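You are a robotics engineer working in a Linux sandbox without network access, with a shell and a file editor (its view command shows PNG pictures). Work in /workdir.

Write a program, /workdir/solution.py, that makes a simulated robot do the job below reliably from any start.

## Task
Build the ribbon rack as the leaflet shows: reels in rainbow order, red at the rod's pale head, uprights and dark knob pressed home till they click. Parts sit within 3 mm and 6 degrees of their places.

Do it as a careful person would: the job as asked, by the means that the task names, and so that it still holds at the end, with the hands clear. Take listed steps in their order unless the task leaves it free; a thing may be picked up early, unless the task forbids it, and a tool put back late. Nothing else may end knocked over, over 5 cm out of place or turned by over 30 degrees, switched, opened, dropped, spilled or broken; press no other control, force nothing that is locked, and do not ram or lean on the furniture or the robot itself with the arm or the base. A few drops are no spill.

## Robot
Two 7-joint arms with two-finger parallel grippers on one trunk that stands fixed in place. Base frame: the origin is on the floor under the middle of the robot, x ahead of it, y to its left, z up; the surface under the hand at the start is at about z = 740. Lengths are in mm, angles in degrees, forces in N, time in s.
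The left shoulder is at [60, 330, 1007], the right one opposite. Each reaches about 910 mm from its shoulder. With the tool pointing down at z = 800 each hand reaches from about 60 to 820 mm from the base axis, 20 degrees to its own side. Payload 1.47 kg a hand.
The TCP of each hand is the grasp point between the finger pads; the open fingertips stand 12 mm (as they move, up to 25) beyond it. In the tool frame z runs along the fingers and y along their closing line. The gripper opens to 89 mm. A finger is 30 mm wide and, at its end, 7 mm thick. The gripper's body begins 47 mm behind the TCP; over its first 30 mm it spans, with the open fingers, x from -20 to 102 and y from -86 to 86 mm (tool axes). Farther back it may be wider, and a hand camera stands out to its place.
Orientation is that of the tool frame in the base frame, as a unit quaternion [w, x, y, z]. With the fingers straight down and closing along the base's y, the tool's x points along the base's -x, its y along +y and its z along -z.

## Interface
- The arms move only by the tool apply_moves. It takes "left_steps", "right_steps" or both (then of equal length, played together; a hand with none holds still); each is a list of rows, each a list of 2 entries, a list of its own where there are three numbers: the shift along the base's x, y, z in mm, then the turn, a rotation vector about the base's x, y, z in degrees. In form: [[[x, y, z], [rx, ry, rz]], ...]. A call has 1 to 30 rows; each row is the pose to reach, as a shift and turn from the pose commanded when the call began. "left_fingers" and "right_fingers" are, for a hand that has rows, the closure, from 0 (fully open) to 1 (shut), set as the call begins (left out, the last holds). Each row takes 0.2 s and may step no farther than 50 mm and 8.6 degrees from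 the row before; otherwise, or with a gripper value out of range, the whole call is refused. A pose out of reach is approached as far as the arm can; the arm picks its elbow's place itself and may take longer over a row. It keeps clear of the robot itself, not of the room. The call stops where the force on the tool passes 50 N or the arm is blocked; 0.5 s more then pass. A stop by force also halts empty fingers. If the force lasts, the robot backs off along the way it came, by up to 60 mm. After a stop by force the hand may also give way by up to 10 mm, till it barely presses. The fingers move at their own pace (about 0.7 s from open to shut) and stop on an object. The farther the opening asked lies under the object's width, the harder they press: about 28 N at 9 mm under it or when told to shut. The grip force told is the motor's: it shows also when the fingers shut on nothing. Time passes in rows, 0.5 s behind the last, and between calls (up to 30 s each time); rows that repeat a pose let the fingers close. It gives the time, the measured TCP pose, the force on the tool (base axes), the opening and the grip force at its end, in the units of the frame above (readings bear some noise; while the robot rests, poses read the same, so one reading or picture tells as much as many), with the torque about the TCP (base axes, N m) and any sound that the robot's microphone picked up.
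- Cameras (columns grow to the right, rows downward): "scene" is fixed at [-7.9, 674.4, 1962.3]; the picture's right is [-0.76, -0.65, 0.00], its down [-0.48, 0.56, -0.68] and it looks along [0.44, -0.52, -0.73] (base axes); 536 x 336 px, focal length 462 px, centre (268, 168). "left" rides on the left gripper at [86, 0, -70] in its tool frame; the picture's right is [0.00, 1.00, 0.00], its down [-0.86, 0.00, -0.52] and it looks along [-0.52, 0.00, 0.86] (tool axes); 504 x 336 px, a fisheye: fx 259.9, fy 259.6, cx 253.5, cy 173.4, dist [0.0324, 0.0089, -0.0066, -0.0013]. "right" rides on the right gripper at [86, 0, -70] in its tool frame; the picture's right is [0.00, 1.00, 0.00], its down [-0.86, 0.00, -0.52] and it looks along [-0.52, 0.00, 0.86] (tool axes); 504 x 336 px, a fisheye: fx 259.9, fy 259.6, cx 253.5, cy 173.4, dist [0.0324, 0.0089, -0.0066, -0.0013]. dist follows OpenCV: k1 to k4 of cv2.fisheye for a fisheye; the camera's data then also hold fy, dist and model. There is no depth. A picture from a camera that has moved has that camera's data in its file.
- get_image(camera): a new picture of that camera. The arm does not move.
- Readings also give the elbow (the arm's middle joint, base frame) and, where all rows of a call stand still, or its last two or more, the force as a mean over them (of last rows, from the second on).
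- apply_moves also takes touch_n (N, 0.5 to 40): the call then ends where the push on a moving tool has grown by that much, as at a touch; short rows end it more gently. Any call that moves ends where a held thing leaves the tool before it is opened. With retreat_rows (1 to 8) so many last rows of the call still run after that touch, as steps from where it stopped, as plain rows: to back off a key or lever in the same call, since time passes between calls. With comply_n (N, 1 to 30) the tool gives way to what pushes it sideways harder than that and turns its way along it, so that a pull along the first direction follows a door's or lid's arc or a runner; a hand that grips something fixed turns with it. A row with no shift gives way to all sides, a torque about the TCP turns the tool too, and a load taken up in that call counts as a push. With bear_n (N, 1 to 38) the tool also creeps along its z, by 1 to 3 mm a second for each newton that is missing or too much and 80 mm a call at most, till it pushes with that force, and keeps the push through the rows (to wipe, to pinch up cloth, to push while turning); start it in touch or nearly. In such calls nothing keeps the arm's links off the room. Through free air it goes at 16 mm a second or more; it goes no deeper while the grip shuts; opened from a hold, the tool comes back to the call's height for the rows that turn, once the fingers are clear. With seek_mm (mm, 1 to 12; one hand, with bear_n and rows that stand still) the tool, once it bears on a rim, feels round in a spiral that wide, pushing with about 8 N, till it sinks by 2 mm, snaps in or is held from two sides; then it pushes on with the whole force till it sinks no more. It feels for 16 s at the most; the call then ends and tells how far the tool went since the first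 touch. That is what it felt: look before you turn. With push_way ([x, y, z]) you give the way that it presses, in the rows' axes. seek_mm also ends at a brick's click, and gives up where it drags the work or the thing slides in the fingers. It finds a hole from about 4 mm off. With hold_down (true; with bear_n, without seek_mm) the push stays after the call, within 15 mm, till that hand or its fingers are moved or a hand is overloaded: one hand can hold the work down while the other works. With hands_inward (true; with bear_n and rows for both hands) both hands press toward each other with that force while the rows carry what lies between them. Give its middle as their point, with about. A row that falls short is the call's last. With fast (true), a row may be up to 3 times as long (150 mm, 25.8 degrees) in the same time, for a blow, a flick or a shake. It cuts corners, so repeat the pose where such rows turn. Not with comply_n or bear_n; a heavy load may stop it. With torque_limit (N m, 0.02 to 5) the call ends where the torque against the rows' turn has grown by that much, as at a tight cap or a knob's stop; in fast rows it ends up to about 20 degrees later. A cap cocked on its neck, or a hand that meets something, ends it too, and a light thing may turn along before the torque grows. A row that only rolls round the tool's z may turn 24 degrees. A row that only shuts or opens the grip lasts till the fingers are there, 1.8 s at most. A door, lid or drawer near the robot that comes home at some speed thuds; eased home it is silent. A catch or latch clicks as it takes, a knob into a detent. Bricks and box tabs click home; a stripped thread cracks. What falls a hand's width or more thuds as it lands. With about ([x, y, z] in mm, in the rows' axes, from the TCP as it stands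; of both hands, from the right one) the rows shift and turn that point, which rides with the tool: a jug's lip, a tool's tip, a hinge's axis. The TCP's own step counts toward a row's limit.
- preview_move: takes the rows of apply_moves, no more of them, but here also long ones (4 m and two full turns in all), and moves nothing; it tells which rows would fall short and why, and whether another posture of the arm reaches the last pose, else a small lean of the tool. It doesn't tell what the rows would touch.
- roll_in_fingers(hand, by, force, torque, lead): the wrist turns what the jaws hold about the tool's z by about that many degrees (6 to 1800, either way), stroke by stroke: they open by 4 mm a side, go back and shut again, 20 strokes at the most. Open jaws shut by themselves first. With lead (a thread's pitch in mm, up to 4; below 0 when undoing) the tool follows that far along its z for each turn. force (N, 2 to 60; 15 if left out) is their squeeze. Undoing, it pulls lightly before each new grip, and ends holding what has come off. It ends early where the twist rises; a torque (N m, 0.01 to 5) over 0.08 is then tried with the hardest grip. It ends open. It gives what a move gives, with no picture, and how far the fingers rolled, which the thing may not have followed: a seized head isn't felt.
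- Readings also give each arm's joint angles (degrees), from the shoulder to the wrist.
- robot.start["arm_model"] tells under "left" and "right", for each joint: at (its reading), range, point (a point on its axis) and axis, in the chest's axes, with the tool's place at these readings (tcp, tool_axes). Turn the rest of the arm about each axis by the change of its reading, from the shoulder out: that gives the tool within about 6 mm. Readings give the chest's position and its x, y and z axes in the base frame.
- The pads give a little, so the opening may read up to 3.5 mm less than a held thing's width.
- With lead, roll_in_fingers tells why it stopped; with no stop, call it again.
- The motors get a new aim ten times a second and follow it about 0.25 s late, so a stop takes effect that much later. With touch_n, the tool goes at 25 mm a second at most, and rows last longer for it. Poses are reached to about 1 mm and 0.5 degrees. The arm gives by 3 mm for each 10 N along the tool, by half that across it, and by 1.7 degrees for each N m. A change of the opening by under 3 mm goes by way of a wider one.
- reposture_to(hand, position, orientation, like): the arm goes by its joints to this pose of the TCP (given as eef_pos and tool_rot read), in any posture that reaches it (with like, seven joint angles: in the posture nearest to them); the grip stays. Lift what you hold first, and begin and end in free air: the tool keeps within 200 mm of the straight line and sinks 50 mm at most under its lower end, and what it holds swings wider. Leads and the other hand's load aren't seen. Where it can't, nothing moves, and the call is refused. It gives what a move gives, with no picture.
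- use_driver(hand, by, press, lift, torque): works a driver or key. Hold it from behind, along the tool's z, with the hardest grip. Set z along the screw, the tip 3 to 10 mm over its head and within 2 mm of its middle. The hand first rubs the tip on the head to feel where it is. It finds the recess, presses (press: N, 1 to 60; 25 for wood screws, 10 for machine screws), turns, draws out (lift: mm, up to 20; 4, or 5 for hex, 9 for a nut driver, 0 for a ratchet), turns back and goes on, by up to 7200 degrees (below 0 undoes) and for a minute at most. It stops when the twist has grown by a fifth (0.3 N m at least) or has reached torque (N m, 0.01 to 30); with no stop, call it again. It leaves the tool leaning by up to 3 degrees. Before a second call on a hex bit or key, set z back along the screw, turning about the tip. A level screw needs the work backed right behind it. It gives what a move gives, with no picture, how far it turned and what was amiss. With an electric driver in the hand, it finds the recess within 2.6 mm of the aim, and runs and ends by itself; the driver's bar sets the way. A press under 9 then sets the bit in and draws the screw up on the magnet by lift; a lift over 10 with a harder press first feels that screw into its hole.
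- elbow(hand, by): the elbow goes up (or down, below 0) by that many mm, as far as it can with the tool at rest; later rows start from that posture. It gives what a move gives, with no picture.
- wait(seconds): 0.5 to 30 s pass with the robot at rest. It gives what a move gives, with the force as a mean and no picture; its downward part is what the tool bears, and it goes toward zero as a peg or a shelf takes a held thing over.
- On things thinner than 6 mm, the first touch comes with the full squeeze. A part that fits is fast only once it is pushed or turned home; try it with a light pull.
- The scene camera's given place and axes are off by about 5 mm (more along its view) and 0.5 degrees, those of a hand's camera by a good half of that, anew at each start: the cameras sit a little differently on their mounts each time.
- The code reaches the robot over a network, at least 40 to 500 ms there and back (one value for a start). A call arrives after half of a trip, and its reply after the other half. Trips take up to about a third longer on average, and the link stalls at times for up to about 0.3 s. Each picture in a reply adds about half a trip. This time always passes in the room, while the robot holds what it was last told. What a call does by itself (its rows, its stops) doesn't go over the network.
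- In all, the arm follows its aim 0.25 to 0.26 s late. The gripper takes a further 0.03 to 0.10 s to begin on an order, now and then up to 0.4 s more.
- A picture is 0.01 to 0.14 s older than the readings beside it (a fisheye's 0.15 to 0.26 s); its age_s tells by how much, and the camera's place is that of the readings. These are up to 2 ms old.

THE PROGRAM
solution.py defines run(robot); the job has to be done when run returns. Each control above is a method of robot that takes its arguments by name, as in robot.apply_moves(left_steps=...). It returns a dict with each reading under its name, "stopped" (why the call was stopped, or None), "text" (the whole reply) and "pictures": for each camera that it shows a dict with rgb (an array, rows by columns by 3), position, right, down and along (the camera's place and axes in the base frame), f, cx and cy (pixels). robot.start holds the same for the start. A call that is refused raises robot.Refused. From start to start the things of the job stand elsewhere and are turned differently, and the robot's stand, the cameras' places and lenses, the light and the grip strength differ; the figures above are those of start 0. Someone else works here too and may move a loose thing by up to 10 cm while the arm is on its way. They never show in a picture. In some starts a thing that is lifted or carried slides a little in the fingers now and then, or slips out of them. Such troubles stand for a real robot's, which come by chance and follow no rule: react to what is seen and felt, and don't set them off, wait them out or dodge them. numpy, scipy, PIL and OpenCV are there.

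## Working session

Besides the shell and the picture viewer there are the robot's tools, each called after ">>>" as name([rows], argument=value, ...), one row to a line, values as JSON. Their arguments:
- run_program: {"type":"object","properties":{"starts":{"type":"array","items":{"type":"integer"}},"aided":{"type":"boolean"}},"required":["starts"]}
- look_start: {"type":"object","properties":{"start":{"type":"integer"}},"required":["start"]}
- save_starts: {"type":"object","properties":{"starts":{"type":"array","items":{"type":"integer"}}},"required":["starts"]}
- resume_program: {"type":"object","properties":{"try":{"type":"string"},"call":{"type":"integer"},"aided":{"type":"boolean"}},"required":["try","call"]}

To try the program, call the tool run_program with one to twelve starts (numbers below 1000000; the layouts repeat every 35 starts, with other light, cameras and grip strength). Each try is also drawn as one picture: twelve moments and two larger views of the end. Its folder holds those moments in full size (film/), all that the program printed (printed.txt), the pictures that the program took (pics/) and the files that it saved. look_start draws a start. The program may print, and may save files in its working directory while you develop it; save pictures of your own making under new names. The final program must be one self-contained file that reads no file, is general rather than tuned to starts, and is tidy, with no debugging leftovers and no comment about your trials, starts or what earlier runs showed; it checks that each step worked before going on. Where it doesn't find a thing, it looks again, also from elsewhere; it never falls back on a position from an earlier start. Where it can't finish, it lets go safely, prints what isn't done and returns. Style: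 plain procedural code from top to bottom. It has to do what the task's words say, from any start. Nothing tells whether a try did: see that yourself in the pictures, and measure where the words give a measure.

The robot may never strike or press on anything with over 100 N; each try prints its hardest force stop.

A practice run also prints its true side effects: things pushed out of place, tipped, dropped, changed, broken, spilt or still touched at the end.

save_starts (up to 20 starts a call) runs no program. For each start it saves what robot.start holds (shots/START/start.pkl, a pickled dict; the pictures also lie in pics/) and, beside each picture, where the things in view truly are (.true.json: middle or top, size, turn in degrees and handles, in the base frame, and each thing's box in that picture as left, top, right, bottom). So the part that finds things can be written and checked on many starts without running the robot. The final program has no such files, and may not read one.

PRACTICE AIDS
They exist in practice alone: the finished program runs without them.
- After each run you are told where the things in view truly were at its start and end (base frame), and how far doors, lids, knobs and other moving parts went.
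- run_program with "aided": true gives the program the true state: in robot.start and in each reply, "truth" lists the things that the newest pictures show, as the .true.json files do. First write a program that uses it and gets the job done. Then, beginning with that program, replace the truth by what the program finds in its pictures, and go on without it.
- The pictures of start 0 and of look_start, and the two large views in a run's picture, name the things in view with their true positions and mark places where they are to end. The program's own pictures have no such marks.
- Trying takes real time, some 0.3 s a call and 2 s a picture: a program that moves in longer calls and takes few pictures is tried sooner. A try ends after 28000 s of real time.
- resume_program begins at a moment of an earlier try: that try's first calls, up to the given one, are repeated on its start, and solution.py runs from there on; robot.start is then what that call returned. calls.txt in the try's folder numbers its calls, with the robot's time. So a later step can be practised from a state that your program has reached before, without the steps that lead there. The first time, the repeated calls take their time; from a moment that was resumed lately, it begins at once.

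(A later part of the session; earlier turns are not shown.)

>>> run_program(starts=[69,70,71,72,73,74,75,76,77,78,79,80], aided=true)

```text
start 69: the program ran to its end; ended at 731 s after 370 calls; force stops 0; side effects: none; picture: runs/030_start69/film.png
truly, at the start (base frame, mm): ribbon rack base middle [684.0, 159.0, 769.0], turned 81.0 degrees; ribbon rod middle [552.0, 361.0, 774.0], turned 0.0 degrees; red ribbon reel middle [607.0, -208.0, 761.0], turned 165.0 degrees; orange ribbon reel middle [480.0, 83.0, 761.0], turned 9.0 degrees; yellow ribbon reel middle [723.0, -50.0, 761.0], turned -90.0 degrees; green ribbon reel middle [452.0, -98.0, 759.0], turned -139.0 degrees; blue ribbon reel middle [760.0, -192.0, 761.0], turned -161.0 degrees; purple ribbon reel middle [606.0, -40.0, 761.0], turned 54.0 degrees; walnut upright middle [723.0, 428.0, 790.0], turned -90.0 degrees; walnut upright middle [723.0, 372.0, 790.0], turned -90.0 degrees; walnut end knob middle [471.0, -1.0, 758.0], turned -55.0 degrees; grey project board middle [623.0, 150.0, 744.0], turned -90.0 degrees; rod cradle middle [553.0, 370.0, 762.0], turned -90.0 degrees; pink baby t-shirt middle [677.0, -346.0, 773.0]; upright holder middle [723.0, 400.0, 758.0], turned -90.0 degrees
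truly, at the end (base frame, mm): ribbon rack base middle [686.0, 162.0, 769.0], turned 82.0 degrees; ribbon rod middle [687.0, 166.0, 808.0], turned -8.0 degrees; red ribbon reel middle [695.0, 226.0, 808.0], turned 172.0 degrees; orange ribbon reel middle [692.0, 201.0, 808.0], turned -8.0 degrees; yellow ribbon reel middle [688.0, 177.0, 808.0], turned 172.0 degrees; green ribbon reel middle [684.0, 148.0, 808.0], turned -8.0 degrees; blue ribbon reel middle [681.0, 123.0, 808.0], turned 172.0 degrees; purple ribbon reel middle [677.0, 99.0, 808.0], turned -8.0 degrees; walnut upright middle [698.0, 246.0, 792.0], turned -98.0 degrees; walnut upright middle [674.0, 78.0, 792.0], turned -98.0 degrees; walnut end knob middle [672.0, 62.0, 808.0], turned -8.0 degrees; rod cradle middle [552.0, 370.0, 762.0], turned -90.0 degrees; pink baby t-shirt middle [677.0, -346.0, 773.0]; grey project board middle [623.0, 150.0, 744.0], turned -90.0 degrees
Trouble with the yellow: the yellow left the fingers
The ribbon rack is built.

start 70: the program ran to its end; ended at 873 s after 462 calls; force stops 0; side effects: none; picture: runs/030_start70/film.png
truly, at the start (base frame, mm): ribbon rack base middle [710.0, -48.0, 769.0], turned -91.0 degrees; ribbon rod middle [601.0, 164.0, 774.0], turned -1.0 degrees; red ribbon reel middle [670.0, -384.0, 761.0], turned 25.0 degrees; orange ribbon reel middle [522.0, -63.0, 761.0], turned -123.0 degrees; yellow ribbon reel middle [747.0, -211.0, 761.0], turned 11.0 degrees; green ribbon reel middle [516.0, -260.0, 761.0], turned 27.0 degrees; blue ribbon reel middle [749.0, -414.0, 760.0], turned -177.0 degrees; purple ribbon reel middle [670.0, -257.0, 761.0], turned 7.0 degrees; walnut upright middle [772.0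, 230.0, 790.0], turned -91.0 degrees; walnut upright middle [772.0, 174.0, 790.0], turned -91.0 degrees; walnut end knob middle [617.0, -158.0, 758.0], turned -52.0 degrees; rod cradle middle [602.0, 173.0, 762.0], turned -91.0 degrees; grey project board middle [670.0, -48.0, 744.0], turned -91.0 degrees; upright holder middle [772.0, 202.0, 758.0], turned -91.0 degrees
truly, at the end (base frame, mm): ribbon rack base middle [713.0, -42.0, 769.0], turned -90.0 degrees; ribbon rod middle [713.0, -39.0, 808.0], turned 180.0 degrees; red ribbon reel middle [713.0, 21.0, 808.0], turned 0.0 degrees; orange ribbon reel middle [713.0, -4.0, 808.0], turned 180.0 degrees; yellow ribbon reel middle [713.0, -29.0, 808.0], turned 180.0 degrees; green ribbon reel middle [713.0, -54.0, 808.0], turned 0.0 degrees; blue ribbon reel middle [713.0, -83.0, 808.0], turned 180.0 degrees; purple ribbon reel middle [713.0, -108.0, 808.0], turned 0.0 degrees; walnut upright middle [713.0, 43.0, 792.0], turned -91.0 degrees; walnut upright middle [712.0, -127.0, 792.0], turned -91.0 degrees; walnut end knob middle [712.0, -143.0, 808.0], turned 180.0 degrees; rod cradle middle [601.0, 173.0, 762.0], turned -90.0 degrees
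Trouble with the blue: the blue left the fingers
Trouble with the rod: the rod left the fingers
Trouble with the knob: the knob is not where it was
The ribbon rack is built.

start 71: the program ran to its end; ended at 994 s after 524 calls; force stops 0; side effects: none; picture: runs/030_start71/film.png
truly, at the start (base frame, mm): ribbon rack base middle [681.0, 93.0, 769.0], turned -75.0 degrees; ribbon rod middle [552.0, 261.0, 774.0], turned 0.0 degrees; red ribbon reel middle [586.0, -247.0, 761.0], turned 175.0 degrees; orange ribbon reel middle [438.0, 29.0, 757.0], turned -118.0 degrees; yellow ribbon reel middle [710.0, -128.0, 761.0], turned -166.0 degrees; green ribbon reel middle [472.0, -173.0, 761.0], turned -89.0 degrees; blue ribbon reel middle [762.0, -234.0, 761.0], turned -173.0 degrees; purple ribbon reel middle [632.0, -168.0, 761.0], turned -178.0 degrees; walnut upright middle [723.0, 328.0, 790.0], turned -90.0 degrees; walnut upright middle [723.0, 272.0, 790.0], turned -90.0 degrees; walnut end knob middle [522.0, -28.0, 758.0], turned 98.0 degrees; rod cradle middle [553.0, 270.0, 762.0], turned -90.0 degrees; grey project board middle [623.0, 50.0, 744.0], turned -90.0 degrees; upright holder middle [723.0, 300.0, 758.0], turned -90.0 degrees
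truly, at the end (base frame, mm): ribbon rack base middle [681.0, 100.0, 769.0], turned -75.0 degrees; ribbon rod middle [680.0, 103.0, 808.0], turned 15.0 degrees; red ribbon reel middle [664.0, 163.0, 808.0], turned -165.0 degrees; orange ribbon reel middle [670.0, 139.0, 808.0], turned -165.0 degrees; yellow ribbon reel middle [678.0, 113.0, 808.0], turned 15.0 degrees; green ribbon reel middle [684.0, 89.0, 808.0], turned 15.0 degrees; blue ribbon reel middle [692.0, 61.0, 808.0], turned -165.0 degrees; purple ribbon reel middle [699.0, 37.0, 808.0], turned -165.0 degrees; walnut upright middle [659.0, 181.0, 792.0], turned 105.0 degrees; walnut upright middle [704.0, 18.0, 792.0], turned -75.0 degrees; walnut end knob middle [708.0, 2.0, 808.0], turned -163.0 degrees; rod cradle middle [551.0, 270.0, 762.0], turned -90.0 degrees; pink baby t-shirt middle [677.0, -446.0, 773.0]
Trouble with the upright 2: the upright 2 left the fingers
Trouble with the upright 2: no hand could take the upright 2 where it lay
Trouble with the upright 1: the upright 1 left the fingers
Trouble with the green: the green left the fingers
Trouble with the knob: the knob left the fingers
The ribbon rack is built.

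start 72: the program ran to its end; ended at 1144 s after 549 calls; force stops 0; side effects: none; picture: runs/030_start72/film.png
truly, at the start (base frame, mm): ribbon rack base middle [685.0, 76.0, 769.0], turned -89.0 degrees; ribbon rod middle [552.0, 261.0, 774.0], turned 0.0 degrees; red ribbon reel middle [601.0, -266.0, 761.0], turned -76.0 degrees; orange ribbon reel middle [582.0, 0.0, 761.0], turned -91.0 degrees; yellow ribbon reel middle [723.0, -150.0, 761.0], turned -90.0 degrees; green ribbon reel middle [412.0, -154.0, 752.0], turned -39.0 degrees; blue ribbon reel middle [686.0, -277.0, 761.0], turned -36.0 degrees; purple ribbon reel middle [636.0, -117.0, 761.0], turned -131.0 degrees; walnut upright middle [723.0, 328.0, 790.0], turned -90.0 degrees; walnut upright middle [723.0, 272.0, 790.0], turned -90.0 degrees; walnut end knob middle [464.0, -19.0, 758.0], turned 54.0 degrees; rod cradle middle [553.0, 270.0, 762.0], turned -90.0 degrees; grey project board middle [623.0, 50.0, 744.0], turned -90.0 degrees
truly, at the end (base frame, mm): ribbon rack base middle [687.0, 75.0, 769.0], turned -88.0 degrees; ribbon rod middle [687.0, 80.0, 808.0], turned -178.0 degrees; red ribbon reel middle [685.0, 141.0, 808.0], turned -178.0 degrees; orange ribbon reel middle [686.0, 115.0, 808.0], turned -178.0 degrees; yellow ribbon reel middle [687.0, 90.0, 808.0], turned -178.0 degrees; green ribbon reel middle [688.0, 61.0, 808.0], turned 2.0 degrees; blue ribbon reel middle [688.0, 36.0, 808.0], turned 2.0 degrees; purple ribbon reel middle [689.0, 11.0, 808.0], turned -178.0 degrees; walnut upright middle [685.0, 160.0, 792.0], turned -89.0 degrees; walnut upright middle [689.0, -10.0, 792.0], turned -89.0 degrees; walnut end knob middle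 [690.0, -25.0, 808.0], turned -178.0 degrees; rod cradle middle [553.0, 270.0, 762.0], turned -90.0 degrees; pink baby t-shirt middle [677.0, -447.0, 773.0]
Trouble with the upright 1: the upright 1 left the fingers
Trouble with the orange: the orange left the fingers
Trouble with the yellow: the yellow left the fingers
Trouble with the green: the green left the fingers
Trouble with the rod: the rod left the fingers
Trouble with the knob: the fingers missed the knob
The ribbon rack is built.

start 73: the program ran to its end; ended at 744 s after 383 calls; force stops 0; side effects: none; picture: runs/030_start73/film.png
truly, at the start (base frame, mm): ribbon rack base middle [663.0, -50.0, 769.0], turned -90.0 degrees; ribbon rod middle [552.0, 161.0, 774.0], turned 0.0 degrees; red ribbon reel middle [706.0, -433.0, 757.0], turned 131.0 degrees; orange ribbon reel middle [441.0, -139.0, 757.0], turned 84.0 degrees; yellow ribbon reel middle [723.0, -250.0, 761.0], turned -90.0 degrees; green ribbon reel middle [511.0, -328.0, 761.0], turned 116.0 degrees; blue ribbon reel middle [728.0, -350.0, 761.0], turned -90.0 degrees; purple ribbon reel middle [628.0, -240.0, 761.0], turned -90.0 degrees; walnut upright middle [723.0, 228.0, 790.0], turned -90.0 degrees; walnut upright middle [723.0, 172.0, 790.0], turned -90.0 degrees; walnut end knob middle [561.0, -198.0, 758.0], turned 16.0 degrees; rod cradle middle [553.0, 170.0, 762.0], turned -90.0 degrees; grey project board middle [623.0, -50.0, 744.0], turned -90.0 degrees; upright holder middle [723.0, 200.0, 758.0], turned -90.0 degrees; pink baby t-shirt middle [677.0, -546.0, 773.0]
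truly, at the end (base frame, mm): ribbon rack base middle [665.0, -46.0, 769.0], turned -90.0 degrees; ribbon rod middle [665.0, -42.0, 808.0], turned 0.0 degrees; red ribbon reel middle [665.0, 19.0, 808.0], turned 180.0 degrees; orange ribbon reel middle [665.0, -6.0, 808.0], turned 180.0 degrees; yellow ribbon reel middle [665.0, -33.0, 808.0], turned 180.0 degrees; green ribbon reel middle [664.0, -58.0, 808.0], turned 180.0 degrees; blue ribbon reel middle [665.0, -86.0, 808.0], turned 180.0 degrees; purple ribbon reel middle [664.0, -111.0, 808.0], turned 180.0 degrees; walnut upright middle [665.0, 39.0, 792.0], turned -90.0 degrees; walnut upright middle [664.0, -131.0, 792.0], turned -90.0 degrees; walnut end knob middle [664.0, -147.0, 808.0], turned 180.0 degrees; rod cradle middle [551.0, 170.0, 762.0], turned -90.0 degrees; yellow baby t-shirt middle [676.0, 455.0, 772.0]
Trouble with the purple: the purple left the fingers
The ribbon rack is built.

start 74: the program ran to its end; ended at 1011 s after 531 calls; force stops 0; side effects: none; picture: runs/030_start74/film.png
truly, at the start (base frame, mm): ribbon rack base middle [672.0, 29.0, 769.0], turned 75.0 degrees; ribbon rod middle [552.0, 261.0, 774.0], turned 0.0 degrees; red ribbon reel middle [576.0, -270.0, 761.0], turned 125.0 degrees; orange ribbon reel middle [538.0, 10.0, 761.0], turned -90.0 degrees; yellow ribbon reel middle [722.0, -161.0, 761.0], turned -111.0 degrees; green ribbon reel middle [484.0, -164.0, 761.0], turned 57.0 degrees; blue ribbon reel middle [728.0, -250.0, 761.0], turned -90.0 degrees; purple ribbon reel middle [628.0, -140.0, 761.0], turned -90.0 degrees; walnut upright middle [723.0, 328.0, 790.0], turned -90.0 degrees; walnut upright middle [723.0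, 272.0, 790.0], turned -90.0 degrees; walnut end knob middle [449.0, -20.0, 749.0], turned -89.0 degrees; rod cradle middle [553.0, 270.0, 762.0], turned -90.0 degrees; grey project board middle [623.0, 50.0, 744.0], turned -90.0 degrees; upright holder middle [723.0, 300.0, 758.0], turned -90.0 degrees
truly, at the end (base frame, mm): ribbon rack base middle [671.0, 18.0, 769.0], turned 75.0 degrees; ribbon rod middle [672.0, 21.0, 808.0], turned -15.0 degrees; red ribbon reel middle [688.0, 80.0, 808.0], turned 165.0 degrees; orange ribbon reel middle [682.0, 56.0, 808.0], turned 165.0 degrees; yellow ribbon reel middle [675.0, 32.0, 808.0], turned 165.0 degrees; green ribbon reel middle [668.0, 5.0, 808.0], turned -15.0 degrees; blue ribbon reel middle [661.0, -20.0, 808.0], turned -15.0 degrees; purple ribbon reel middle [654.0, -44.0, 808.0], turned -15.0 degrees; walnut upright middle [694.0, 100.0, 792.0], turned -106.0 degrees; walnut upright middle [649.0, -64.0, 792.0], turned 74.0 degrees; walnut end knob middle [645.0, -80.0, 808.0], turned 165.0 degrees; rod cradle middle [552.0, 270.0, 762.0], turned -90.0 degrees; pink baby t-shirt middle [677.0, -446.0, 773.0]
Trouble with the upright 1: the base is not where it was
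Trouble with the upright 1: the base is not where it was
Trouble with the upright 1: the upright 1 left the fingers
Trouble with the upright 1: no hand could take the upright 1 where it lay
Trouble with the upright 1: no hand could take the upright 1 where it lay
Trouble with the red: the red left the fingers
Trouble with the blue: the blue left the fingers
The ribbon rack is built.

start 75: the program ran to its end; ended at 706 s after 387 calls; force stops 0; side effects: none; picture: runs/030_start75/film.png
truly, at the start (base frame, mm): ribbon rack base middle [659.0, 28.0, 769.0], turned 5.0 degrees; ribbon rod middle [552.0, 311.0, 774.0], turned 0.0 degrees; red ribbon reel middle [636.0, -246.0, 761.0], turned -90.0 degrees; orange ribbon reel middle [471.0, 64.0, 761.0], turned 101.0 degrees; yellow ribbon reel middle [723.0, -100.0, 761.0], turned -90.0 degrees; green ribbon reel middle [456.0, -157.0, 760.0], turned 149.0 degrees; blue ribbon reel middle [741.0, -172.0, 761.0], turned 8.0 degrees; purple ribbon reel middle [644.0, -93.0, 761.0], turned -66.0 degrees; walnut upright middle [723.0, 378.0, 790.0], turned -90.0 degrees; walnut upright middle [723.0, 322.0, 790.0], turned -90.0 degrees; walnut end knob middle [497.0, -26.0, 758.0], turned 26.0 degrees; rod cradle middle [553.0, 320.0, 762.0], turned -90.0 degrees; grey project board middle [623.0, 100.0, 744.0], turned -90.0 degrees; upright holder middle [723.0, 350.0, 758.0], turned -90.0 degrees; pink baby t-shirt middle [677.0, -396.0, 773.0]
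truly, at the end (base frame, mm): ribbon rack base middle [647.0, 103.0, 769.0], turned -89.0 degrees; ribbon rod middle [646.0, 107.0, 808.0], turned 1.0 degrees; red ribbon reel middle [646.0, 167.0, 808.0], turned -179.0 degrees; orange ribbon reel middle [646.0, 142.0, 808.0], turned 1.0 degrees; yellow ribbon reel middle [646.0, 117.0, 808.0], turned -179.0 degrees; green ribbon reel middle [647.0, 89.0, 808.0], turned 1.0 degrees; blue ribbon reel middle [647.0, 64.0, 808.0], turned 1.0 degrees; purple ribbon reel middle [647.0, 39.0, 808.0], turned -179.0 degrees; walnut upright middle [646.0, 188.0, 792.0], turned -89.0 degrees; walnut upright middle [648.0, 18.0, 792.0], turned -90.0 degrees; walnut end knob middle [648.0, 2.0, 809.0], turned 1.0 degrees; rod cradle middle [552.0, 320.0, 762.0], turned -90.0 degrees; pink baby t-shirt middle [677.0, -396.0, 773.0]
The ribbon rack is built.

start 76: the program ran to its end; ended at 1057 s after 521 calls; force stops 0; side effects: none; picture: runs/030_start76/film.png
truly, at the start (base frame, mm): ribbon rack base middle [663.0, 50.0, 769.0], turned -90.0 degrees; ribbon rod middle [552.0, 261.0, 774.0], turned 0.0 degrees; red ribbon reel middle [618.0, -296.0, 761.0], turned -76.0 degrees; orange ribbon reel middle [470.0, -1.0, 761.0], turned -77.0 degrees; yellow ribbon reel middle [703.0, -178.0, 761.0], turned 87.0 degrees; green ribbon reel middle [457.0, -201.0, 760.0], turned -142.0 degrees; blue ribbon reel middle [801.0, -351.0, 752.0], turned -102.0 degrees; purple ribbon reel middle [628.0, -140.0, 761.0], turned -90.0 degrees; walnut upright middle [723.0, 328.0, 790.0], turned -90.0 degrees; walnut upright middle [723.0, 272.0, 790.0], turned -90.0 degrees; walnut end knob middle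 [398.0, -28.0, 749.0], turned -96.0 degrees; rod cradle middle [553.0, 270.0, 762.0], turned -90.0 degrees; grey project board middle [623.0, 50.0, 744.0], turned -90.0 degrees
truly, at the end (base frame, mm): ribbon rack base middle [666.0, 52.0, 769.0], turned -90.0 degrees; ribbon rod middle [666.0, 56.0, 808.0], turned 0.0 degrees; red ribbon reel middle [665.0, 118.0, 808.0], turned -180.0 degrees; orange ribbon reel middle [665.0, 91.0, 808.0], turned -180.0 degrees; yellow ribbon reel middle [666.0, 65.0, 808.0], turned 0.0 degrees; green ribbon reel middle [666.0, 39.0, 808.0], turned -180.0 degrees; blue ribbon reel middle [666.0, 14.0, 808.0], turned -180.0 degrees; purple ribbon reel middle [666.0, -11.0, 808.0], turned -180.0 degrees; walnut upright middle [665.0, 137.0, 792.0], turned -90.0 degrees; walnut upright middle [666.0, -33.0, 792.0], turned -89.0 degrees; walnut end knob middle [667.0, -48.0, 808.0], turned -180.0 degrees; rod cradle middle [552.0, 270.0, 762.0], turned -90.0 degrees; pink baby t-shirt middle [677.0, -446.0, 773.0]
Trouble with the orange: the orange left the fingers
Trouble with the yellow: the yellow left the fingers
Trouble with the green: the green left the fingers
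Trouble with the knob: the knob left the fingers
The ribbon rack is built.

start 77: the program ran to its end; ended at 627 s after 366 calls; force stops 0; side effects: none; picture: runs/030_start77/film.png
truly, at the start (base frame, mm): ribbon rack base middle [731.0, 65.0, 769.0], turned -91.0 degrees; ribbon rod middle [552.0, 261.0, 774.0], turned 0.0 degrees; red ribbon reel middle [597.0, -274.0, 761.0], turned -27.0 degrees; orange ribbon reel middle [472.0, -11.0, 761.0], turned -110.0 degrees; yellow ribbon reel middle [723.0, -127.0, 761.0], turned -76.0 degrees; green ribbon reel middle [492.0, -207.0, 761.0], turned -46.0 degrees; blue ribbon reel middle [776.0, -258.0, 761.0], turned -146.0 degrees; purple ribbon reel middle [628.0, -140.0, 761.0], turned -90.0 degrees; walnut upright middle [723.0, 328.0, 790.0], turned -90.0 degrees; walnut upright middle [723.0, 272.0, 790.0], turned -90.0 degrees; walnut end knob middle [429.0, -135.0, 749.0], turned 6.0 degrees; yellow baby t-shirt middle [676.0, 555.0, 772.0]; pink baby t-shirt middle [677.0, -446.0, 773.0]
truly, at the end (base frame, mm): ribbon rack base middle [734.0, 69.0, 769.0], turned -91.0 degrees; ribbon rod middle [734.0, 72.0, 808.0], turned -1.0 degrees; red ribbon reel middle [735.0, 134.0, 808.0], turned -1.0 degrees; orange ribbon reel middle [735.0, 109.0, 808.0], turned 179.0 degrees; yellow ribbon reel middle [734.0, 84.0, 808.0], turned 179.0 degrees; green ribbon reel middle [734.0, 54.0, 808.0], turned -1.0 degrees; blue ribbon reel middle [733.0, 29.0, 808.0], turned 179.0 degrees; purple ribbon reel middle [732.0, 4.0, 808.0], turned 179.0 degrees; walnut upright middle [736.0, 154.0, 792.0], turned -91.0 degrees; walnut upright middle [732.0, -16.0, 792.0], turned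 -91.0 degrees; walnut end knob middle [732.0, -32.0, 808.0], turned -1.0 degrees; rod cradle middle [551.0, 270.0, 762.0], turned -90.0 degrees; pink baby t-shirt middle [677.0, -446.0, 773.0]
Trouble with the red: the red left the fingers
The ribbon rack is built.

start 78: the program ran to its end; ended at 943 s after 456 calls; force stops 0; side effects: none; picture: runs/030_start78/film.png
truly, at the start (base frame, mm): ribbon rack base middle [663.0, 50.0, 769.0], turned -90.0 degrees; ribbon rod middle [552.0, 261.0, 774.0], turned 0.0 degrees; red ribbon reel middle [592.0, -231.0, 761.0], turned -50.0 degrees; orange ribbon reel middle [538.0, 10.0, 761.0], turned -90.0 degrees; yellow ribbon reel middle [723.0, -150.0, 761.0], turned -90.0 degrees; green ribbon reel middle [444.0, -153.0, 758.0], turned -148.0 degrees; blue ribbon reel middle [718.0, -272.0, 761.0], turned 27.0 degrees; purple ribbon reel middle [607.0, -136.0, 761.0], turned 118.0 degrees; walnut upright middle [723.0, 328.0, 790.0], turned -90.0 degrees; walnut upright middle [723.0, 272.0, 790.0], turned -90.0 degrees; walnut end knob middle [496.0, -62.0, 758.0], turned -173.0 degrees; rod cradle middle [553.0, 270.0, 762.0], turned -90.0 degrees; grey project board middle [623.0, 50.0, 744.0], turned -90.0 degrees; pink baby t-shirt middle [677.0, -446.0, 773.0]
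truly, at the end (base frame, mm): ribbon rack base middle [665.0, 56.0, 769.0], turned -90.0 degrees; ribbon rod middle [665.0, 59.0, 808.0], turned 0.0 degrees; red ribbon reel middle [664.0, 122.0, 808.0], turned -180.0 degrees; orange ribbon reel middle [664.0, 95.0, 808.0], turned -180.0 degrees; yellow ribbon reel middle [664.0, 67.0, 808.0], turned -180.0 degrees; green ribbon reel middle [665.0, 42.0, 808.0], turned -180.0 degrees; blue ribbon reel middle [665.0, 16.0, 808.0], turned 0.0 degrees; purple ribbon reel middle [665.0, -10.0, 808.0], turned 0.0 degrees; walnut upright middle [665.0, 141.0, 792.0], turned -90.0 degrees; walnut upright middle [665.0, -29.0, 792.0], turned -90.0 degrees; walnut end knob middle [665.0, -45.0, 808.0], turned -180.0 degrees; rod cradle middle [552.0, 270.0, 762.0], turned -90.0 degrees; pink baby t-shirt middle [677.0, -446.0, 773.0]
Trouble with the purple: the purple left the fingers
Trouble with the purple: the purple left the fingers
The ribbon rack is built.

start 79: the program ran to its end; ended at 891 s after 498 calls; force stops 0; side effects: none; picture: runs/030_start79/film.png
truly, at the start (base frame, mm): ribbon rack base middle [445.0, 246.0, 766.0], turned 89.0 degrees; ribbon rod middle [552.0, 261.0, 774.0], turned 0.0 degrees; red ribbon reel middle [609.0, -271.0, 761.0], turned -91.0 degrees; orange ribbon reel middle [565.0, 24.0, 761.0], turned 75.0 degrees; yellow ribbon reel middle [727.0, -112.0, 761.0], turned 76.0 degrees; green ribbon reel middle [524.0, -202.0, 761.0], turned 31.0 degrees; blue ribbon reel middle [767.0, -293.0, 761.0], turned -113.0 degrees; purple ribbon reel middle [628.0, -140.0, 761.0], turned -90.0 degrees; walnut upright middle [723.0, 328.0, 790.0],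 turned -90.0 degrees; walnut upright middle [723.0, 272.0, 790.0], turned -90.0 degrees; walnut end knob middle [499.0, -54.0, 758.0], turned -131.0 degrees; rod cradle middle [553.0, 270.0, 762.0], turned -90.0 degrees; upright holder middle [723.0, 300.0, 758.0], turned -90.0 degrees; grey project board middle [623.0, 50.0, 744.0], turned -90.0 degrees; yellow baby t-shirt middle [676.0, 555.0, 772.0]
truly, at the end (base frame, mm): ribbon rack base middle [686.0, 77.0, 769.0], turned 91.0 degrees; ribbon rod middle [686.0, 81.0, 808.0], turned 1.0 degrees; red ribbon reel middle [685.0, 143.0, 808.0], turned -179.0 degrees; orange ribbon reel middle [685.0, 117.0, 808.0], turned 1.0 degrees; yellow ribbon reel middle [685.0, 90.0, 808.0], turned -179.0 degrees; green ribbon reel middle [686.0, 64.0, 808.0], turned 1.0 degrees; blue ribbon reel middle [686.0, 37.0, 808.0], turned -179.0 degrees; purple ribbon reel middle [687.0, 12.0, 808.0], turned -179.0 degrees; walnut upright middle [685.0, 162.0, 792.0], turned -89.0 degrees; walnut upright middle [687.0, -8.0, 792.0], turned -89.0 degrees; walnut end knob middle [687.0, -24.0, 808.0], turned -179.0 degrees; rod cradle middle [551.0, 270.0, 762.0], turned -90.0 degrees; pink baby t-shirt middle [677.0, -446.0, 773.0]
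Trouble with the upright 1: the upright 1 left the fingers
Trouble with the upright 1: no hand could take the upright 1 where it lay
Trouble with the knob: the knob left the fingers
The ribbon rack is built.

start 80: the program ran to its end; ended at 1201 s after 578 calls; force stops 0; side effects: none; picture: runs/030_start80/film.png
truly, at the start (base frame, mm): ribbon rack base middle [663.0, 50.0, 769.0], turned -90.0 degrees; ribbon rod middle [552.0, 261.0, 774.0], turned 0.0 degrees; red ribbon reel middle [626.0, -345.0, 752.0], turned 90.0 degrees; orange ribbon reel middle [572.0, 5.0, 761.0], turned 12.0 degrees; yellow ribbon reel middle [719.0, -136.0, 761.0], turned 38.0 degrees; green ribbon reel middle [509.0, -228.0, 761.0], turned -133.0 degrees; blue ribbon reel middle [800.0, -296.0, 758.0], turned -44.0 degrees; purple ribbon reel middle [628.0, -140.0, 761.0], turned -90.0 degrees; walnut upright middle [723.0, 328.0, 790.0], turned -90.0 degrees; walnut upright middle [723.0, 272.0, 790.0], turned -90.0 degrees; walnut end knob middle [560.0, -64.0, 758.0], turned 56.0 degrees; rod cradle middle [553.0, 270.0, 762.0], turned -90.0 degrees; grey project board middle [623.0, 50.0, 744.0], turned -90.0 degrees; upright holder middle [723.0, 300.0, 758.0], turned -90.0 degrees; pink baby t-shirt middle [677.0, -446.0, 773.0]
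truly, at the end (base frame, mm): ribbon rack base middle [665.0, 52.0, 769.0], turned -90.0 degrees; ribbon rod middle [665.0, 56.0, 808.0], turned 0.0 degrees; red ribbon reel middle [665.0, 118.0, 808.0], turned 0.0 degrees; orange ribbon reel middle [665.0, 92.0, 808.0], turned 0.0 degrees; yellow ribbon reel middle [665.0, 67.0, 808.0], turned 180.0 degrees; green ribbon reel middle [665.0, 38.0, 808.0], turned 180.0 degrees; blue ribbon reel middle [665.0, 13.0, 808.0], turned 180.0 degrees; purple ribbon reel middle [665.0, -12.0, 808.0], turned 180.0 degrees; walnut upright middle [665.0, 137.0, 792.0], turned -90.0 degrees; walnut upright middle [665.0, -33.0, 792.0], turned -90.0 degrees; walnut end knob middle [665.0, -49.0, 808.0], turned 0.0 degrees; rod cradle middle [552.0, 270.0, 762.0], turned -90.0 degrees; pink baby t-shirt middle [677.0, -446.0, 773.0]
Trouble with the upright 1: the upright 1 left the fingers
Trouble with the upright 1: no hand could take the upright 1 where it lay
Trouble with the red: the red left the fingers
Trouble with the orange: the orange left the fingers
Trouble with the blue: the blue left the fingers
Trouble with the knob: the knob left the fingers
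The ribbon rack is built.
```

```bash
cd /workdir && cat tools/final.sh && tools/final.sh && wc -l solution.py && ls runs | tail -20
```

```text
#!/bin/bash
# final build: no development lines
cd /workdir/src
cat a_shapes.py b_vision.py c_arm.py d_track.py e_grasp.py f_job.py g_run.py | grep -v '#dev$' | sed 's/#final //' > ../solution.py
cd ..; python3 -m py_compile solution.py; rm -rf __pycache__
grep -n 'note(\|dev_\|#dev\|open(' solution.py; wc -l solution.py
python3 - <<'PY'
import ast,re
s=open('/workdir/solution.py').read()
t=ast.parse(s)
names=[n.name for n in t.body if isinstance(n,ast.FunctionDef)]+[x.id for n in t.body if isinstance(n,ast.Assign) for tg in n.targets for x in ast.walk(tg) if isinstance(x,ast.Name)]
for n in names:
    if len(re.findall(r'\b'+n+r'\b',s))<2: print('unused',n)
print('longest line',max(map(len,s.splitlines())))
PY
1936 solution.py
unused run
longest line 160
1936 solution.py
022_start111
023_start65
024_start61
025_start64
026_start65
027_start64
028_start67
029_start63
030_start69
030_start70
030_start71
030_start72
030_start73
030_start74
030_start75
030_start76
030_start77
030_start78
030_start79
030_start80
```

```bash
cd /workdir && sed -n 1,420p solution.py
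```

```text
"""Builds the ribbon rack of the leaflet: base, uprights, reels, rod, knob.

The parts are found by fitting their shapes to the pictures of the hand cameras.
Lengths are in mm, angles in degrees; a pose is a 4 x 4 matrix in the base frame.
The own frame of every part has x along the rod, toward the rod's head, and z up.
"""
import cv2
import numpy as np
from scipy import ndimage
from scipy.spatial.transform import Rotation

X, Y, Z = np.eye(3)
HANDS = ("left", "right")
RAINBOW = ("red", "orange", "yellow", "green", "blue", "purple")
STANDS = ("base", "holder", "cradle")
SETTING = ("board", "table", "leaflet", "walls", "trunk", "heap")

TABLE_Z = 740.0
BOARD_THICK = 8.7
PLATE_TOP = 20.0        # heights above the foot of the rack's base
AXIS_HEIGHT = 59.0
SLOT_X = 85.0           # from the middle of the base to each upright
REEL_PITCH = 26.0
ROD_LENGTH = 194.5      # from under the head to the end of the brass tip
OPEN = 89.0

WORLD = {}              # name -> thing: its kind, its colour and its pose
ROBOT = {}              # the link, the last readings and what is known of each hand


class Trouble(Exception):
    """A step did not work; the text says why."""


# ---------------------------------------------------------------- poses

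def pose(place=(0, 0, 0), axes=np.eye(3)):
    T = np.eye(4)
    T[:3, :3], T[:3, 3] = axes, place
    return T


def twist(vector):
    return Rotation.from_rotvec(vector, degrees=True).as_matrix()


def turn(axis, angle):
    return pose(axes=twist(np.asarray(axis, float) * angle))


def turn_between(T, goal):
    """The rotation vector, in the base frame, that takes T's axes to the goal's."""
    return Rotation.from_matrix(goal[:3, :3] @ T[:3, :3].T).as_rotvec(degrees=True)


def inverse(T):
    return pose(-T[:3, 3] @ T[:3, :3], T[:3, :3].T)


def carry(T, points):
    return np.asarray(points, float) @ T[:3, :3].T + T[:3, 3]


def shifted(T, shift):
    return pose(T[:3, 3] + shift, T[:3, :3])


def length(vectors):
    return np.linalg.norm(vectors, axis=-1)


def unit(vectors):
    return vectors / (length(vectors)[..., None] + 1e-12)


def angle_between(a, b):
    return np.degrees(np.arccos(np.clip(unit(a) @ unit(b), -1, 1)))


def heading(vector):
    return np.degrees(np.arctan2(vector[1], vector[0]))


def pointing(azimuth, tilt, camera_under=False):
    """Tool axes that point down, raised by tilt toward the azimuth."""
    down = pose(axes=np.diag([1.0, -1.0, -1.0]))
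    return turn(Z, azimuth) @ turn(Y, -tilt) @ down @ turn(Z, 180 * camera_under)


# ---------------------------------------------------------------- solids

def block(x, y, z, cuts=(), radius=0.0):
    """A convex solid: a box, less what lies beyond the cuts and a radius round the x axis."""
    box = np.sort(np.array([x, y, z], float))
    planes = [np.r_[sign * axis, sign * box[i, (sign + 1) // 2]]
              for i, axis in enumerate((X, Y, Z)[:1 if radius else 3]) for sign in (-1, 1)]
    planes += [np.r_[unit(np.array(n, float)), unit(np.array(n, float)) @ at] for n, at in cuts]
    return {"planes": np.array(planes), "radius": radius, "box": box}


def drum(x, radius):
    return block(x, (-radius, radius), (-radius, radius), radius=radius)


SOLIDS = {
    "board": [block((-360, 360), (-160, 160), (-BOARD_THICK, 0))],
    "table": [block((-630, 630), (-380, 420), (-60, -BOARD_THICK))],
    "leaflet": [block((-213, 213), (-380, -168), (-9, 260), [((0, 265, 193), (0, -168, -9))])],
    "walls": [block((-900, 900), (-600, -375), (-9, 900)), block((-900, -625), (-600, 900), (-9, 900)),
              block((630, 900), (-600, 120), (-9, 420))],
    "trunk": [block((-135, 160), (-465, 465), (-60, 0)), block((-135, -65), (-35, 35), (0, 900))]
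             + [block((0, 120), (270 * s, 390 * s), (0, 320)) for s in (-1, 1)],
    "base": [block((-115, 115), (-45, 45), (0, PLATE_TOP))]
            + [block((-78, 78), (0, 22 * s), (PLATE_TOP - 1, 39), [((0, -s, 1.85), (0, 0, 26.9))]) for s in (-1, 1)],
    "holder": [block((-55, 55), (-32, 32), (0, 18))],
    "cradle": [block((-65, 65), (-18, 18), (0, 6))]
              + [block((53 * s, 65 * s), (-18, 18), (0, 20)) for s in (-1, 1)]
              + [block((53 * s, 65 * s), (6 * t, 18 * t), (0, 27)) for s in (-1, 1) for t in (-1, 1)],
    "upright": [drum((-6, 6), 21), block((-6, 6), (-21, 21), (-39, 0)), block((-6, 6), (-15, 15), (-54, -38))],
    "reel": [drum((-12.5, -10.7), 28), drum((10.7, 12.5), 28), drum((-11, 11), 26)],
    "rod": [drum((0, 16), 13), drum((2, 13), 15), drum((-184.5, 0), 5), drum((-ROD_LENGTH, -184), 3)],
    "knob": [drum((-9, 9), 12), drum((-6, 9), 15)],
}


def thing(kind, T, colour=None):
    colour = colour or ("grey" if kind in SETTING else "walnut" if kind in ("upright", "knob") else "wood")
    return {"kind": kind, "T": T, "colour": colour, "solids": SOLIDS[kind]}


def finger_reach(gap):
    """How far the fingertips stand beyond the TCP; they swing on links of 55 mm."""
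    return np.sqrt(55.0 ** 2 - (35.5 - (OPEN - gap) / 2) ** 2) - 30.0


def finger_solids(gap):
    tip, pad = finger_reach(gap), gap / 2
    return [block((-15, 15), (s * pad, s * (pad + thick)), (tip - 46, tip - short))
            for s in (-1, 1) for thick, short in ((7, 0), (13, 14))]


def hand_solids(gap):
    """The links of the fingers, the gripper's body and the camera on its stalk."""
    tip, pad, knuckle = finger_reach(gap), gap / 2, 86 - 0.3 * (OPEN - gap)
    links = [block((-14, 14), (s * pad, s * knuckle), (-70, tip - 30), [((0, s, 1), (0, s * knuckle, -46))])
             for s in (-1, 1)]
    body = block((-38, 38), (-54, 54), (-155, -43), [((s, 0, 0.16), (24 * s, 0, -43)) for s in (-1, 1)])
    camera = block((73, 112), (-16, 16), (-102, -63), [((-0.52, 0, 0.86), (86, 0, -70)), ((0.86, 0, 0.52), (102, 0, -64))])
    return links + [body, camera, block((-59, -30), (-22, 22), (-118, -77)), block((35, 80), (-8, 8), (-128, -92))]


def depth(solid, points):
    """The distance of points from a solid; below 0 inside it."""
    beyond = points @ solid["planes"][:, :3].T - solid["planes"][:, 3]
    if solid["radius"]:
        beyond = np.c_[beyond, length(points[:, 1:]) - solid["radius"]]
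    return length(np.maximum(beyond, 0)) + np.minimum(beyond.max(1), 0)


def bounds(solids):
    boxes = np.array([solid["box"] for solid in solids])
    return boxes[:, :, 0].min(0), boxes[:, :, 1].max(0)


def distance(points, things, horizon=200.0):
    """The distance of each point from the nearest of the things, up to the horizon."""
    nearest = np.full(len(points), horizon)
    for item in things:
        local = carry(inverse(item["T"]), points)
        low, high = bounds(item["solids"])
        near = np.flatnonzero(((local > low - horizon) & (local < high + horizon)).all(1))
        for solid in item["solids"] if len(near) else ():
            nearest[near] = np.minimum(nearest[near], depth(solid, local[near]))
    return nearest


def skin(solids, spacing=9.0):
    """Points spread over the surfaces of solids."""
    found = []
    for solid in solids:
        lines = [np.linspace(a, b, 2 + int((b - a) / spacing)) for a, b in solid["box"]]
        points = np.stack(np.meshgrid(*lines), -1).reshape(-1, 3)
        if solid["radius"]:
            points[:, 1:] *= np.minimum(1, solid["radius"] / (length(points[:, 1:]) + 1e-9))[:, None]
        for plane in solid["planes"][6:]:
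            points -= np.outer(np.maximum(points @ plane[:3] - plane[3], 0), plane[:3])
        found.append(points[np.abs(depth(solid, points)) < 0.5])
    return np.concatenate(found)


def first_hit(origin, rays, things, swell=0.0):
    """The multiple of each ray from the origin at which it first meets one of the things."""
    first = np.full(len(rays), np.inf)
    for item in things:
        start, ways = carry(inverse(item["T"]), origin), rays @ item["T"][:3, :3]
        for solid in item["solids"]:
            normals, offsets = solid["planes"][:, :3], solid["planes"][:, 3]
            rate = ways @ normals.T + 1e-12
            at = (offsets + swell - normals @ start) / rate
            enter, leave = np.where(rate < 0, at, 0).max(1), np.where(rate > 0, at, np.inf).min(1)
            if solid["radius"]:
                a, b = (ways[:, 1:] ** 2).sum(1) + 1e-12, ways[:, 1:] @ start[1:]
                root = np.sqrt(np.maximum(b * b - a * (start[1:] @ start[1:] - (solid["radius"] + swell) ** 2), 0))
                enter, leave = np.maximum(enter, (-b - root) / a), np.minimum(leave, (-b + root) / a)
            first = np.where((enter < leave) & (leave > 0), np.minimum(first, enter), first)
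    return first


# ---------------------------------------------------------------- edges, as points with tangents

def line(a, b, spacing=4.0):
    a, b = np.array(a, float), np.array(b, float)
    count = max(2, int(length(b - a) / spacing))
    return np.c_[a + np.outer((np.arange(count) + 0.5) / count, b - a), np.tile(unit(b - a), (count, 1))]


def circle(x, radius, span=360, spacing=3.5):
    count = max(8, int(radius * np.radians(span) / spacing))
    angles = np.radians(span) * (np.arange(count) + 0.5) / count
    cos, sin = np.cos(angles), np.sin(angles)
    return np.c_[0 * cos + x, radius * cos, radius * sin, 0 * cos, -sin, cos]


def flanks(eye, x, radius, spacing=2.5):
    """The two lines along which a drum turns away from the eye."""
    away = max(length(eye[1:]), radius + 1e-6)
    toward = np.r_[0, eye[1:]] / away
    side = np.cross(X, toward) * radius * np.sqrt(1 - (radius / away) ** 2)
    return [line(X * x[0] + rim, X * x[1] + rim, spacing) for rim in toward * radius ** 2 / away + np.outer((-1, 1), side)]


def frame(x, y, z, spacing=4.0):
    corners = [(x[0], y[0], z), (x[1], y[0], z), (x[1], y[1], z), (x[0], y[1], z)]
    return [line(corners[i - 1], corners[i], spacing) for i in range(4)]


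def edges(kind, eye):
    """The edges of a part that a camera at eye, in the part's frame, may see."""
    both = [(s, t) for s in (-1, 1) for t in (-1, 1)]
    if kind == "board":
        found = frame((-360, 360), (-160, 160), 0, 12)
    elif kind == "holder":
        found = frame((-55, 55), (-32, 32), 0) + frame((-55, 55), (-32, 32), 18)
    elif kind == "cradle":
        found = frame((-65, 65), (-18, 18), 0)
        found += sum((frame((53 * s, 65 * s), (6 * t, 18 * t), 27) for s, t in both), [])
    elif kind == "base":
        found = frame((-115, 115), (-45, 45), 0, 8) + frame((-115, 115), (-45, 45), PLATE_TOP)
        for s in (-1, 1):
            found += frame((78.7 * s, 91.3 * s), (-15.3, 15.3), PLATE_TOP, 3)
            found += [line((-78, 22 * s, z), (78, 22 * s, z), 10) for z in (PLATE_TOP, 38.8)]
        for s, t in both:
            found += [line((78 * s, 0, 26.9), (78 * s, 22 * t, 38.8)), line((115 * s, 45 * t, 0), (115 * s, 45 * t, PLATE_TOP))]
    elif kind == "upright":
        found = [circle(6 * s, 21, 180, 2.5) for s in (-1, 1)] + [rim for rim in flanks(eye, (-6, 6), 21, 1.5) if rim[0, 2] > 0]
        for s, t in both:
            outline = [(21, 0), (21, -39), (15, -39), (15, -54), (0, -54)]
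            found += [line((6 * s, a[0] * t, a[1]), (6 * s, b[0] * t, b[1]), 2.5) for a, b in zip(outline, outline[1:])]
            found.append(line((0, 21 * t, -39), (6 * s, 21 * t, -39), 1.5))
            found.append(line((0, 15 * t, -54), (6 * s, 15 * t, -54), 1.5))
    elif kind == "reel":
        side = np.sign(eye[0])
        found = [circle(12.5 * side, 28), circle(12.5 * side, 15.15), circle(-12.5 * side, 28)]
        found += flanks(eye, (-10, 10), 26)
    elif kind == "rod":
        found = flanks(eye, (-182, -2), 5, 4) + flanks(eye, (2.5, 12.5), 15, 1.5) + flanks(eye, (-192.5, -185), 3, 1)
        found += [circle(0, 13), circle(16, 13), circle(-184.5, 4.3, spacing=1.5), circle(-ROD_LENGTH, 1.8, spacing=0.8)]
    else:
        found = [circle(-9, 12, spacing=2), circle(-6, 15, spacing=2), circle(9, 14.9, spacing=2), circle(9, 3.4, spacing=1)]
        found += flanks(eye, (-5.5, 8.5), 15, 2)
    return np.concatenate(found)


# ---------------------------------------------------------------- pictures

# Hue and its tolerance in the plane of log(red/green) and log(green/blue); least and most strength.
TINTS = {"red": (-5, 13, 0.55, 9), "orange": (54, 14, 0.68, 9), "yellow": (83, 13, 0.55, 9),
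         "green": (146, 30, 0.35, 9), "blue": (-123, 25, 0.3, 9), "purple": (-64, 22, 0.45, 9),
         "wood": (56, 16, 0.25, 0.72), "walnut": (35, 17, 0.17, 0.65)}
FREE = (30, 30, 30, 20, 20, 20)             # how far a fit may shift and turn a thing, along its own axes
LEVEL = (30, 30, 3, 0.001, 0.001, 20)
PINCHED = (8, 2, 8, 0.1, 5, 0.1)            # along the tool's axes: what flat pads leave free
FIXED = (0.001,) * 6


def make_view(hand, picture, hands):
    """A picture in neutral colours, with the camera's pose and the shapes of the hands."""
    rgb = np.asarray(picture["rgb"], np.float32)
    top, bottom = rgb.max(2), rgb.min(2)
    plain = (top - bottom < 0.3 * top) & (top > 50) & (top < 250)
    rgb = rgb / (np.median(rgb[plain], 0) if plain.any() else np.float32(150))
    red, green, blue = cv2.split(rgb)
    logs = np.log(cv2.GaussianBlur(rgb, (0, 0), 0.7) + 0.03)
    warm, yellow = logs[..., 0] - logs[..., 1], logs[..., 1] - logs[..., 2]
    axes = Rotation.from_matrix(np.array([picture[k] for k in ("right", "down", "along")]).T).as_matrix()
    return {"hand": hand, "eye": pose(picture["position"], axes), "hands": hands,
            "focal": np.array([picture["f"], picture.get("fy", picture["f"])]),
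            "centre": np.array([picture["cx"], picture["cy"]]), "dist": np.array(picture["dist"]),
            "size": np.array(rgb.shape[1::-1]), "light": logs.max(2),
            "contrast": cv2.merge([(red + green + blue) / 3, 1.5 * (red - green), 1.5 * (green - blue)]),
            "hue": np.degrees(np.arctan2(yellow, warm)), "strength": np.hypot(warm, yellow)}


def camera(view):
    hand = ROBOT[view["hand"]]
    return shifted(view["eye"] @ hand["mount"], hand["offset"])


def bend(view, angle):
    return angle * np.polyval(np.r_[view["dist"][::-1], 1], angle ** 2)


def project(view, points):
    local = carry(inverse(camera(view)), points)
    off_axis = np.arctan2(length(local[..., :2]), local[..., 2])
    bent = np.where(off_axis < 1.3, bend(view, off_axis), 3.0)
    return unit(local[..., :2]) * bent[..., None] * view["focal"] + view["centre"]


def rays_of(view, pixels):
    flat = (pixels - view["centre"]) / view["focal"]
    angles = np.linspace(0, 1.35, 200)
    off_axis = np.interp(length(flat), bend(view, angles), angles)
    return np.c_[unit(flat) * np.sin(off_axis)[:, None], np.cos(off_axis)] @ camera(view)[:3, :3].T


def in_picture(view, pixels):
    return ((pixels > 3) & (pixels < view["size"] - 4)).all(-1) & (length(pixels - view["centre"]) < 285)


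def sample(image, pixels):
    """The picture's values at a table of pixels."""
    return cv2.remap(image, pixels.astype(np.float32), None, cv2.INTER_LINEAR, borderMode=cv2.BORDER_REPLICATE)


def tint(view, colour):
    """1 where the picture has that colour, else 0; the label of a reel counts as its colour."""
    if colour not in view:
        if colour == "grey":
            mask = (view["strength"] < 0.2) & (view["light"] > -1.2)
            plain = view["light"][mask]
            mask &= view["light"] < np.percentile(plain, 90) - 0.3
        elif colour == "any":
            mask = (view["strength"] > 0.4) & (view["light"] > -1.6)
        else:
            hue, tolerance, least, most = TINTS[colour]
            mask = (np.abs((view["hue"] - hue + 180) % 360 - 180) < tolerance)
            mask &= (view["strength"] > least) & (view["strength"] < most)
            if colour == "walnut":
                dark = (view["light"] < -0.75) & (np.abs(view["hue"] - 45) < 25) & (view["strength"] > least)
                mask = (mask | dark) & (view["light"] < 0) & (view["light"] > -2.2)
        mask = cv2.morphologyEx(mask.astype(np.uint8), cv2.MORPH_OPEN, np.ones((2, 2), np.uint8), anchor=(0, 0))
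        if colour in RAINBOW:
            for outline in cv2.findContours(mask, cv2.RETR_EXTERNAL, cv2.CHAIN_APPROX_SIMPLE)[0]:
                cv2.fillConvexPoly(mask, cv2.convexHull(outline), 1)
        view[colour] = mask.astype(np.float32)
    return view[colour]


def in_sight(view, points, blockers):
    eye = camera(view)[:3, 3]
    return ((first_hit(eye, points - eye, blockers, -0.2) > 1)
            & (first_hit(eye, points - eye, view["hands"], 2.0) > 1))


def neighbours(item, without=()):
    """The known things that may hide a part of this one."""
    return [other for name, other in WORLD.items() if name not in without and other is not item and not other.get("lost")
            and other["kind"] not in SETTING and length(other["T"][:3, 3] - item["T"][:3, 3]) < (450 if item["kind"] == "board" else 240)]


# ---------------------------------------------------------------- fitting shapes to pictures

def find_edges(view, pixels, normals, reach):
    """How far along each normal the picture has an edge, and how strong that is."""
    steps = np.arange(-reach - 1.5, reach + 1.51, 0.25)
    values = sample(view["contrast"], pixels[:, None] + normals[:, None] * steps[:, None])
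    slope, steps = length(values[:, 8:] - values[:, :-8]), steps[4:-4]
    peaks = np.zeros_like(slope)
    peaks[:, 1:-1] = slope[:, 1:-1] * ((slope[:, 1:-1] >= slope[:, :-2]) & (slope[:, 1:-1] >= slope[:, 2:]))
    best = np.argmax(peaks * np.exp(-0.5 * (steps / reach) ** 2), 1)
    weights = np.exp(-0.5 * ((steps - steps[best][:, None]) / 0.8) ** 2) * slope ** 4 + 1e-30
    return weights @ steps / weights.sum(1), peaks[np.arange(len(best)), best]


def match_edges(view, item, blockers, reach):
    """The visible edge points of a thing, their pixels per mm, misses in pixels and weights."""
    found = edges(item["kind"], carry(inverse(item["T"]), camera(view)[:3, 3]))
    points, tangents = carry(item["T"], found[:, :3]), found[:, 3:] @ item["T"][:3, :3].T
    keep = in_picture(view, project(view, points))
    keep[keep] = in_sight(view, points[keep], [item] + blockers)
    points, tangents = points[keep], tangents[keep]
    if not len(points):
        return points, points, np.zeros(0), np.zeros(0)
    pixels = project(view, points)
    rates = np.stack([project(view, points + 0.1 * axis) - pixels for axis in (X, Y, Z)], -1) * 10
    normals = unit(np.einsum("nij,nj->ni", rates, tangents))[:, ::-1] * (1, -1)
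    misses, strength = find_edges(view, pixels, normals, reach)
    return points, np.einsum("ni,nij->nj", normals, rates), misses, np.clip((strength - 0.04) / 0.16, 0, 1)


def fit(views, item, slack, reaches=(6, 4, 3, 2, 1.5, 1.5), without=(), calibrate=False, about=None):
    """Moves a thing, and with calibrate the camera on its mount, till edges and pictures agree.

    The slack is meant along the thing's own axes, or along those of the pose about.
    """
    hand = ROBOT[views[0]["hand"]]
    pivot = pose() if about is None else inverse(item["T"]) @ about
    stiffness = np.r_[slack, (6, 6, 8, 1, 1, 1) if calibrate else FIXED] ** -2.0
    moved = np.zeros(12)
    for reach in reaches:
        rows, misses, weights = [], [], []
        for view in views:
            points, rates, miss, weight = match_edges(view, item, neighbours(item, without), reach)
            columns = []
            for T, sign in ((item["T"] @ pivot, 1), (camera(view), -1)):
                own = sign * rates @ T[:3, :3]
                columns += [own, np.radians(np.cross(carry(inverse(T), points), own))]
            rows.append(np.hstack(columns))
            misses.append(miss)
```

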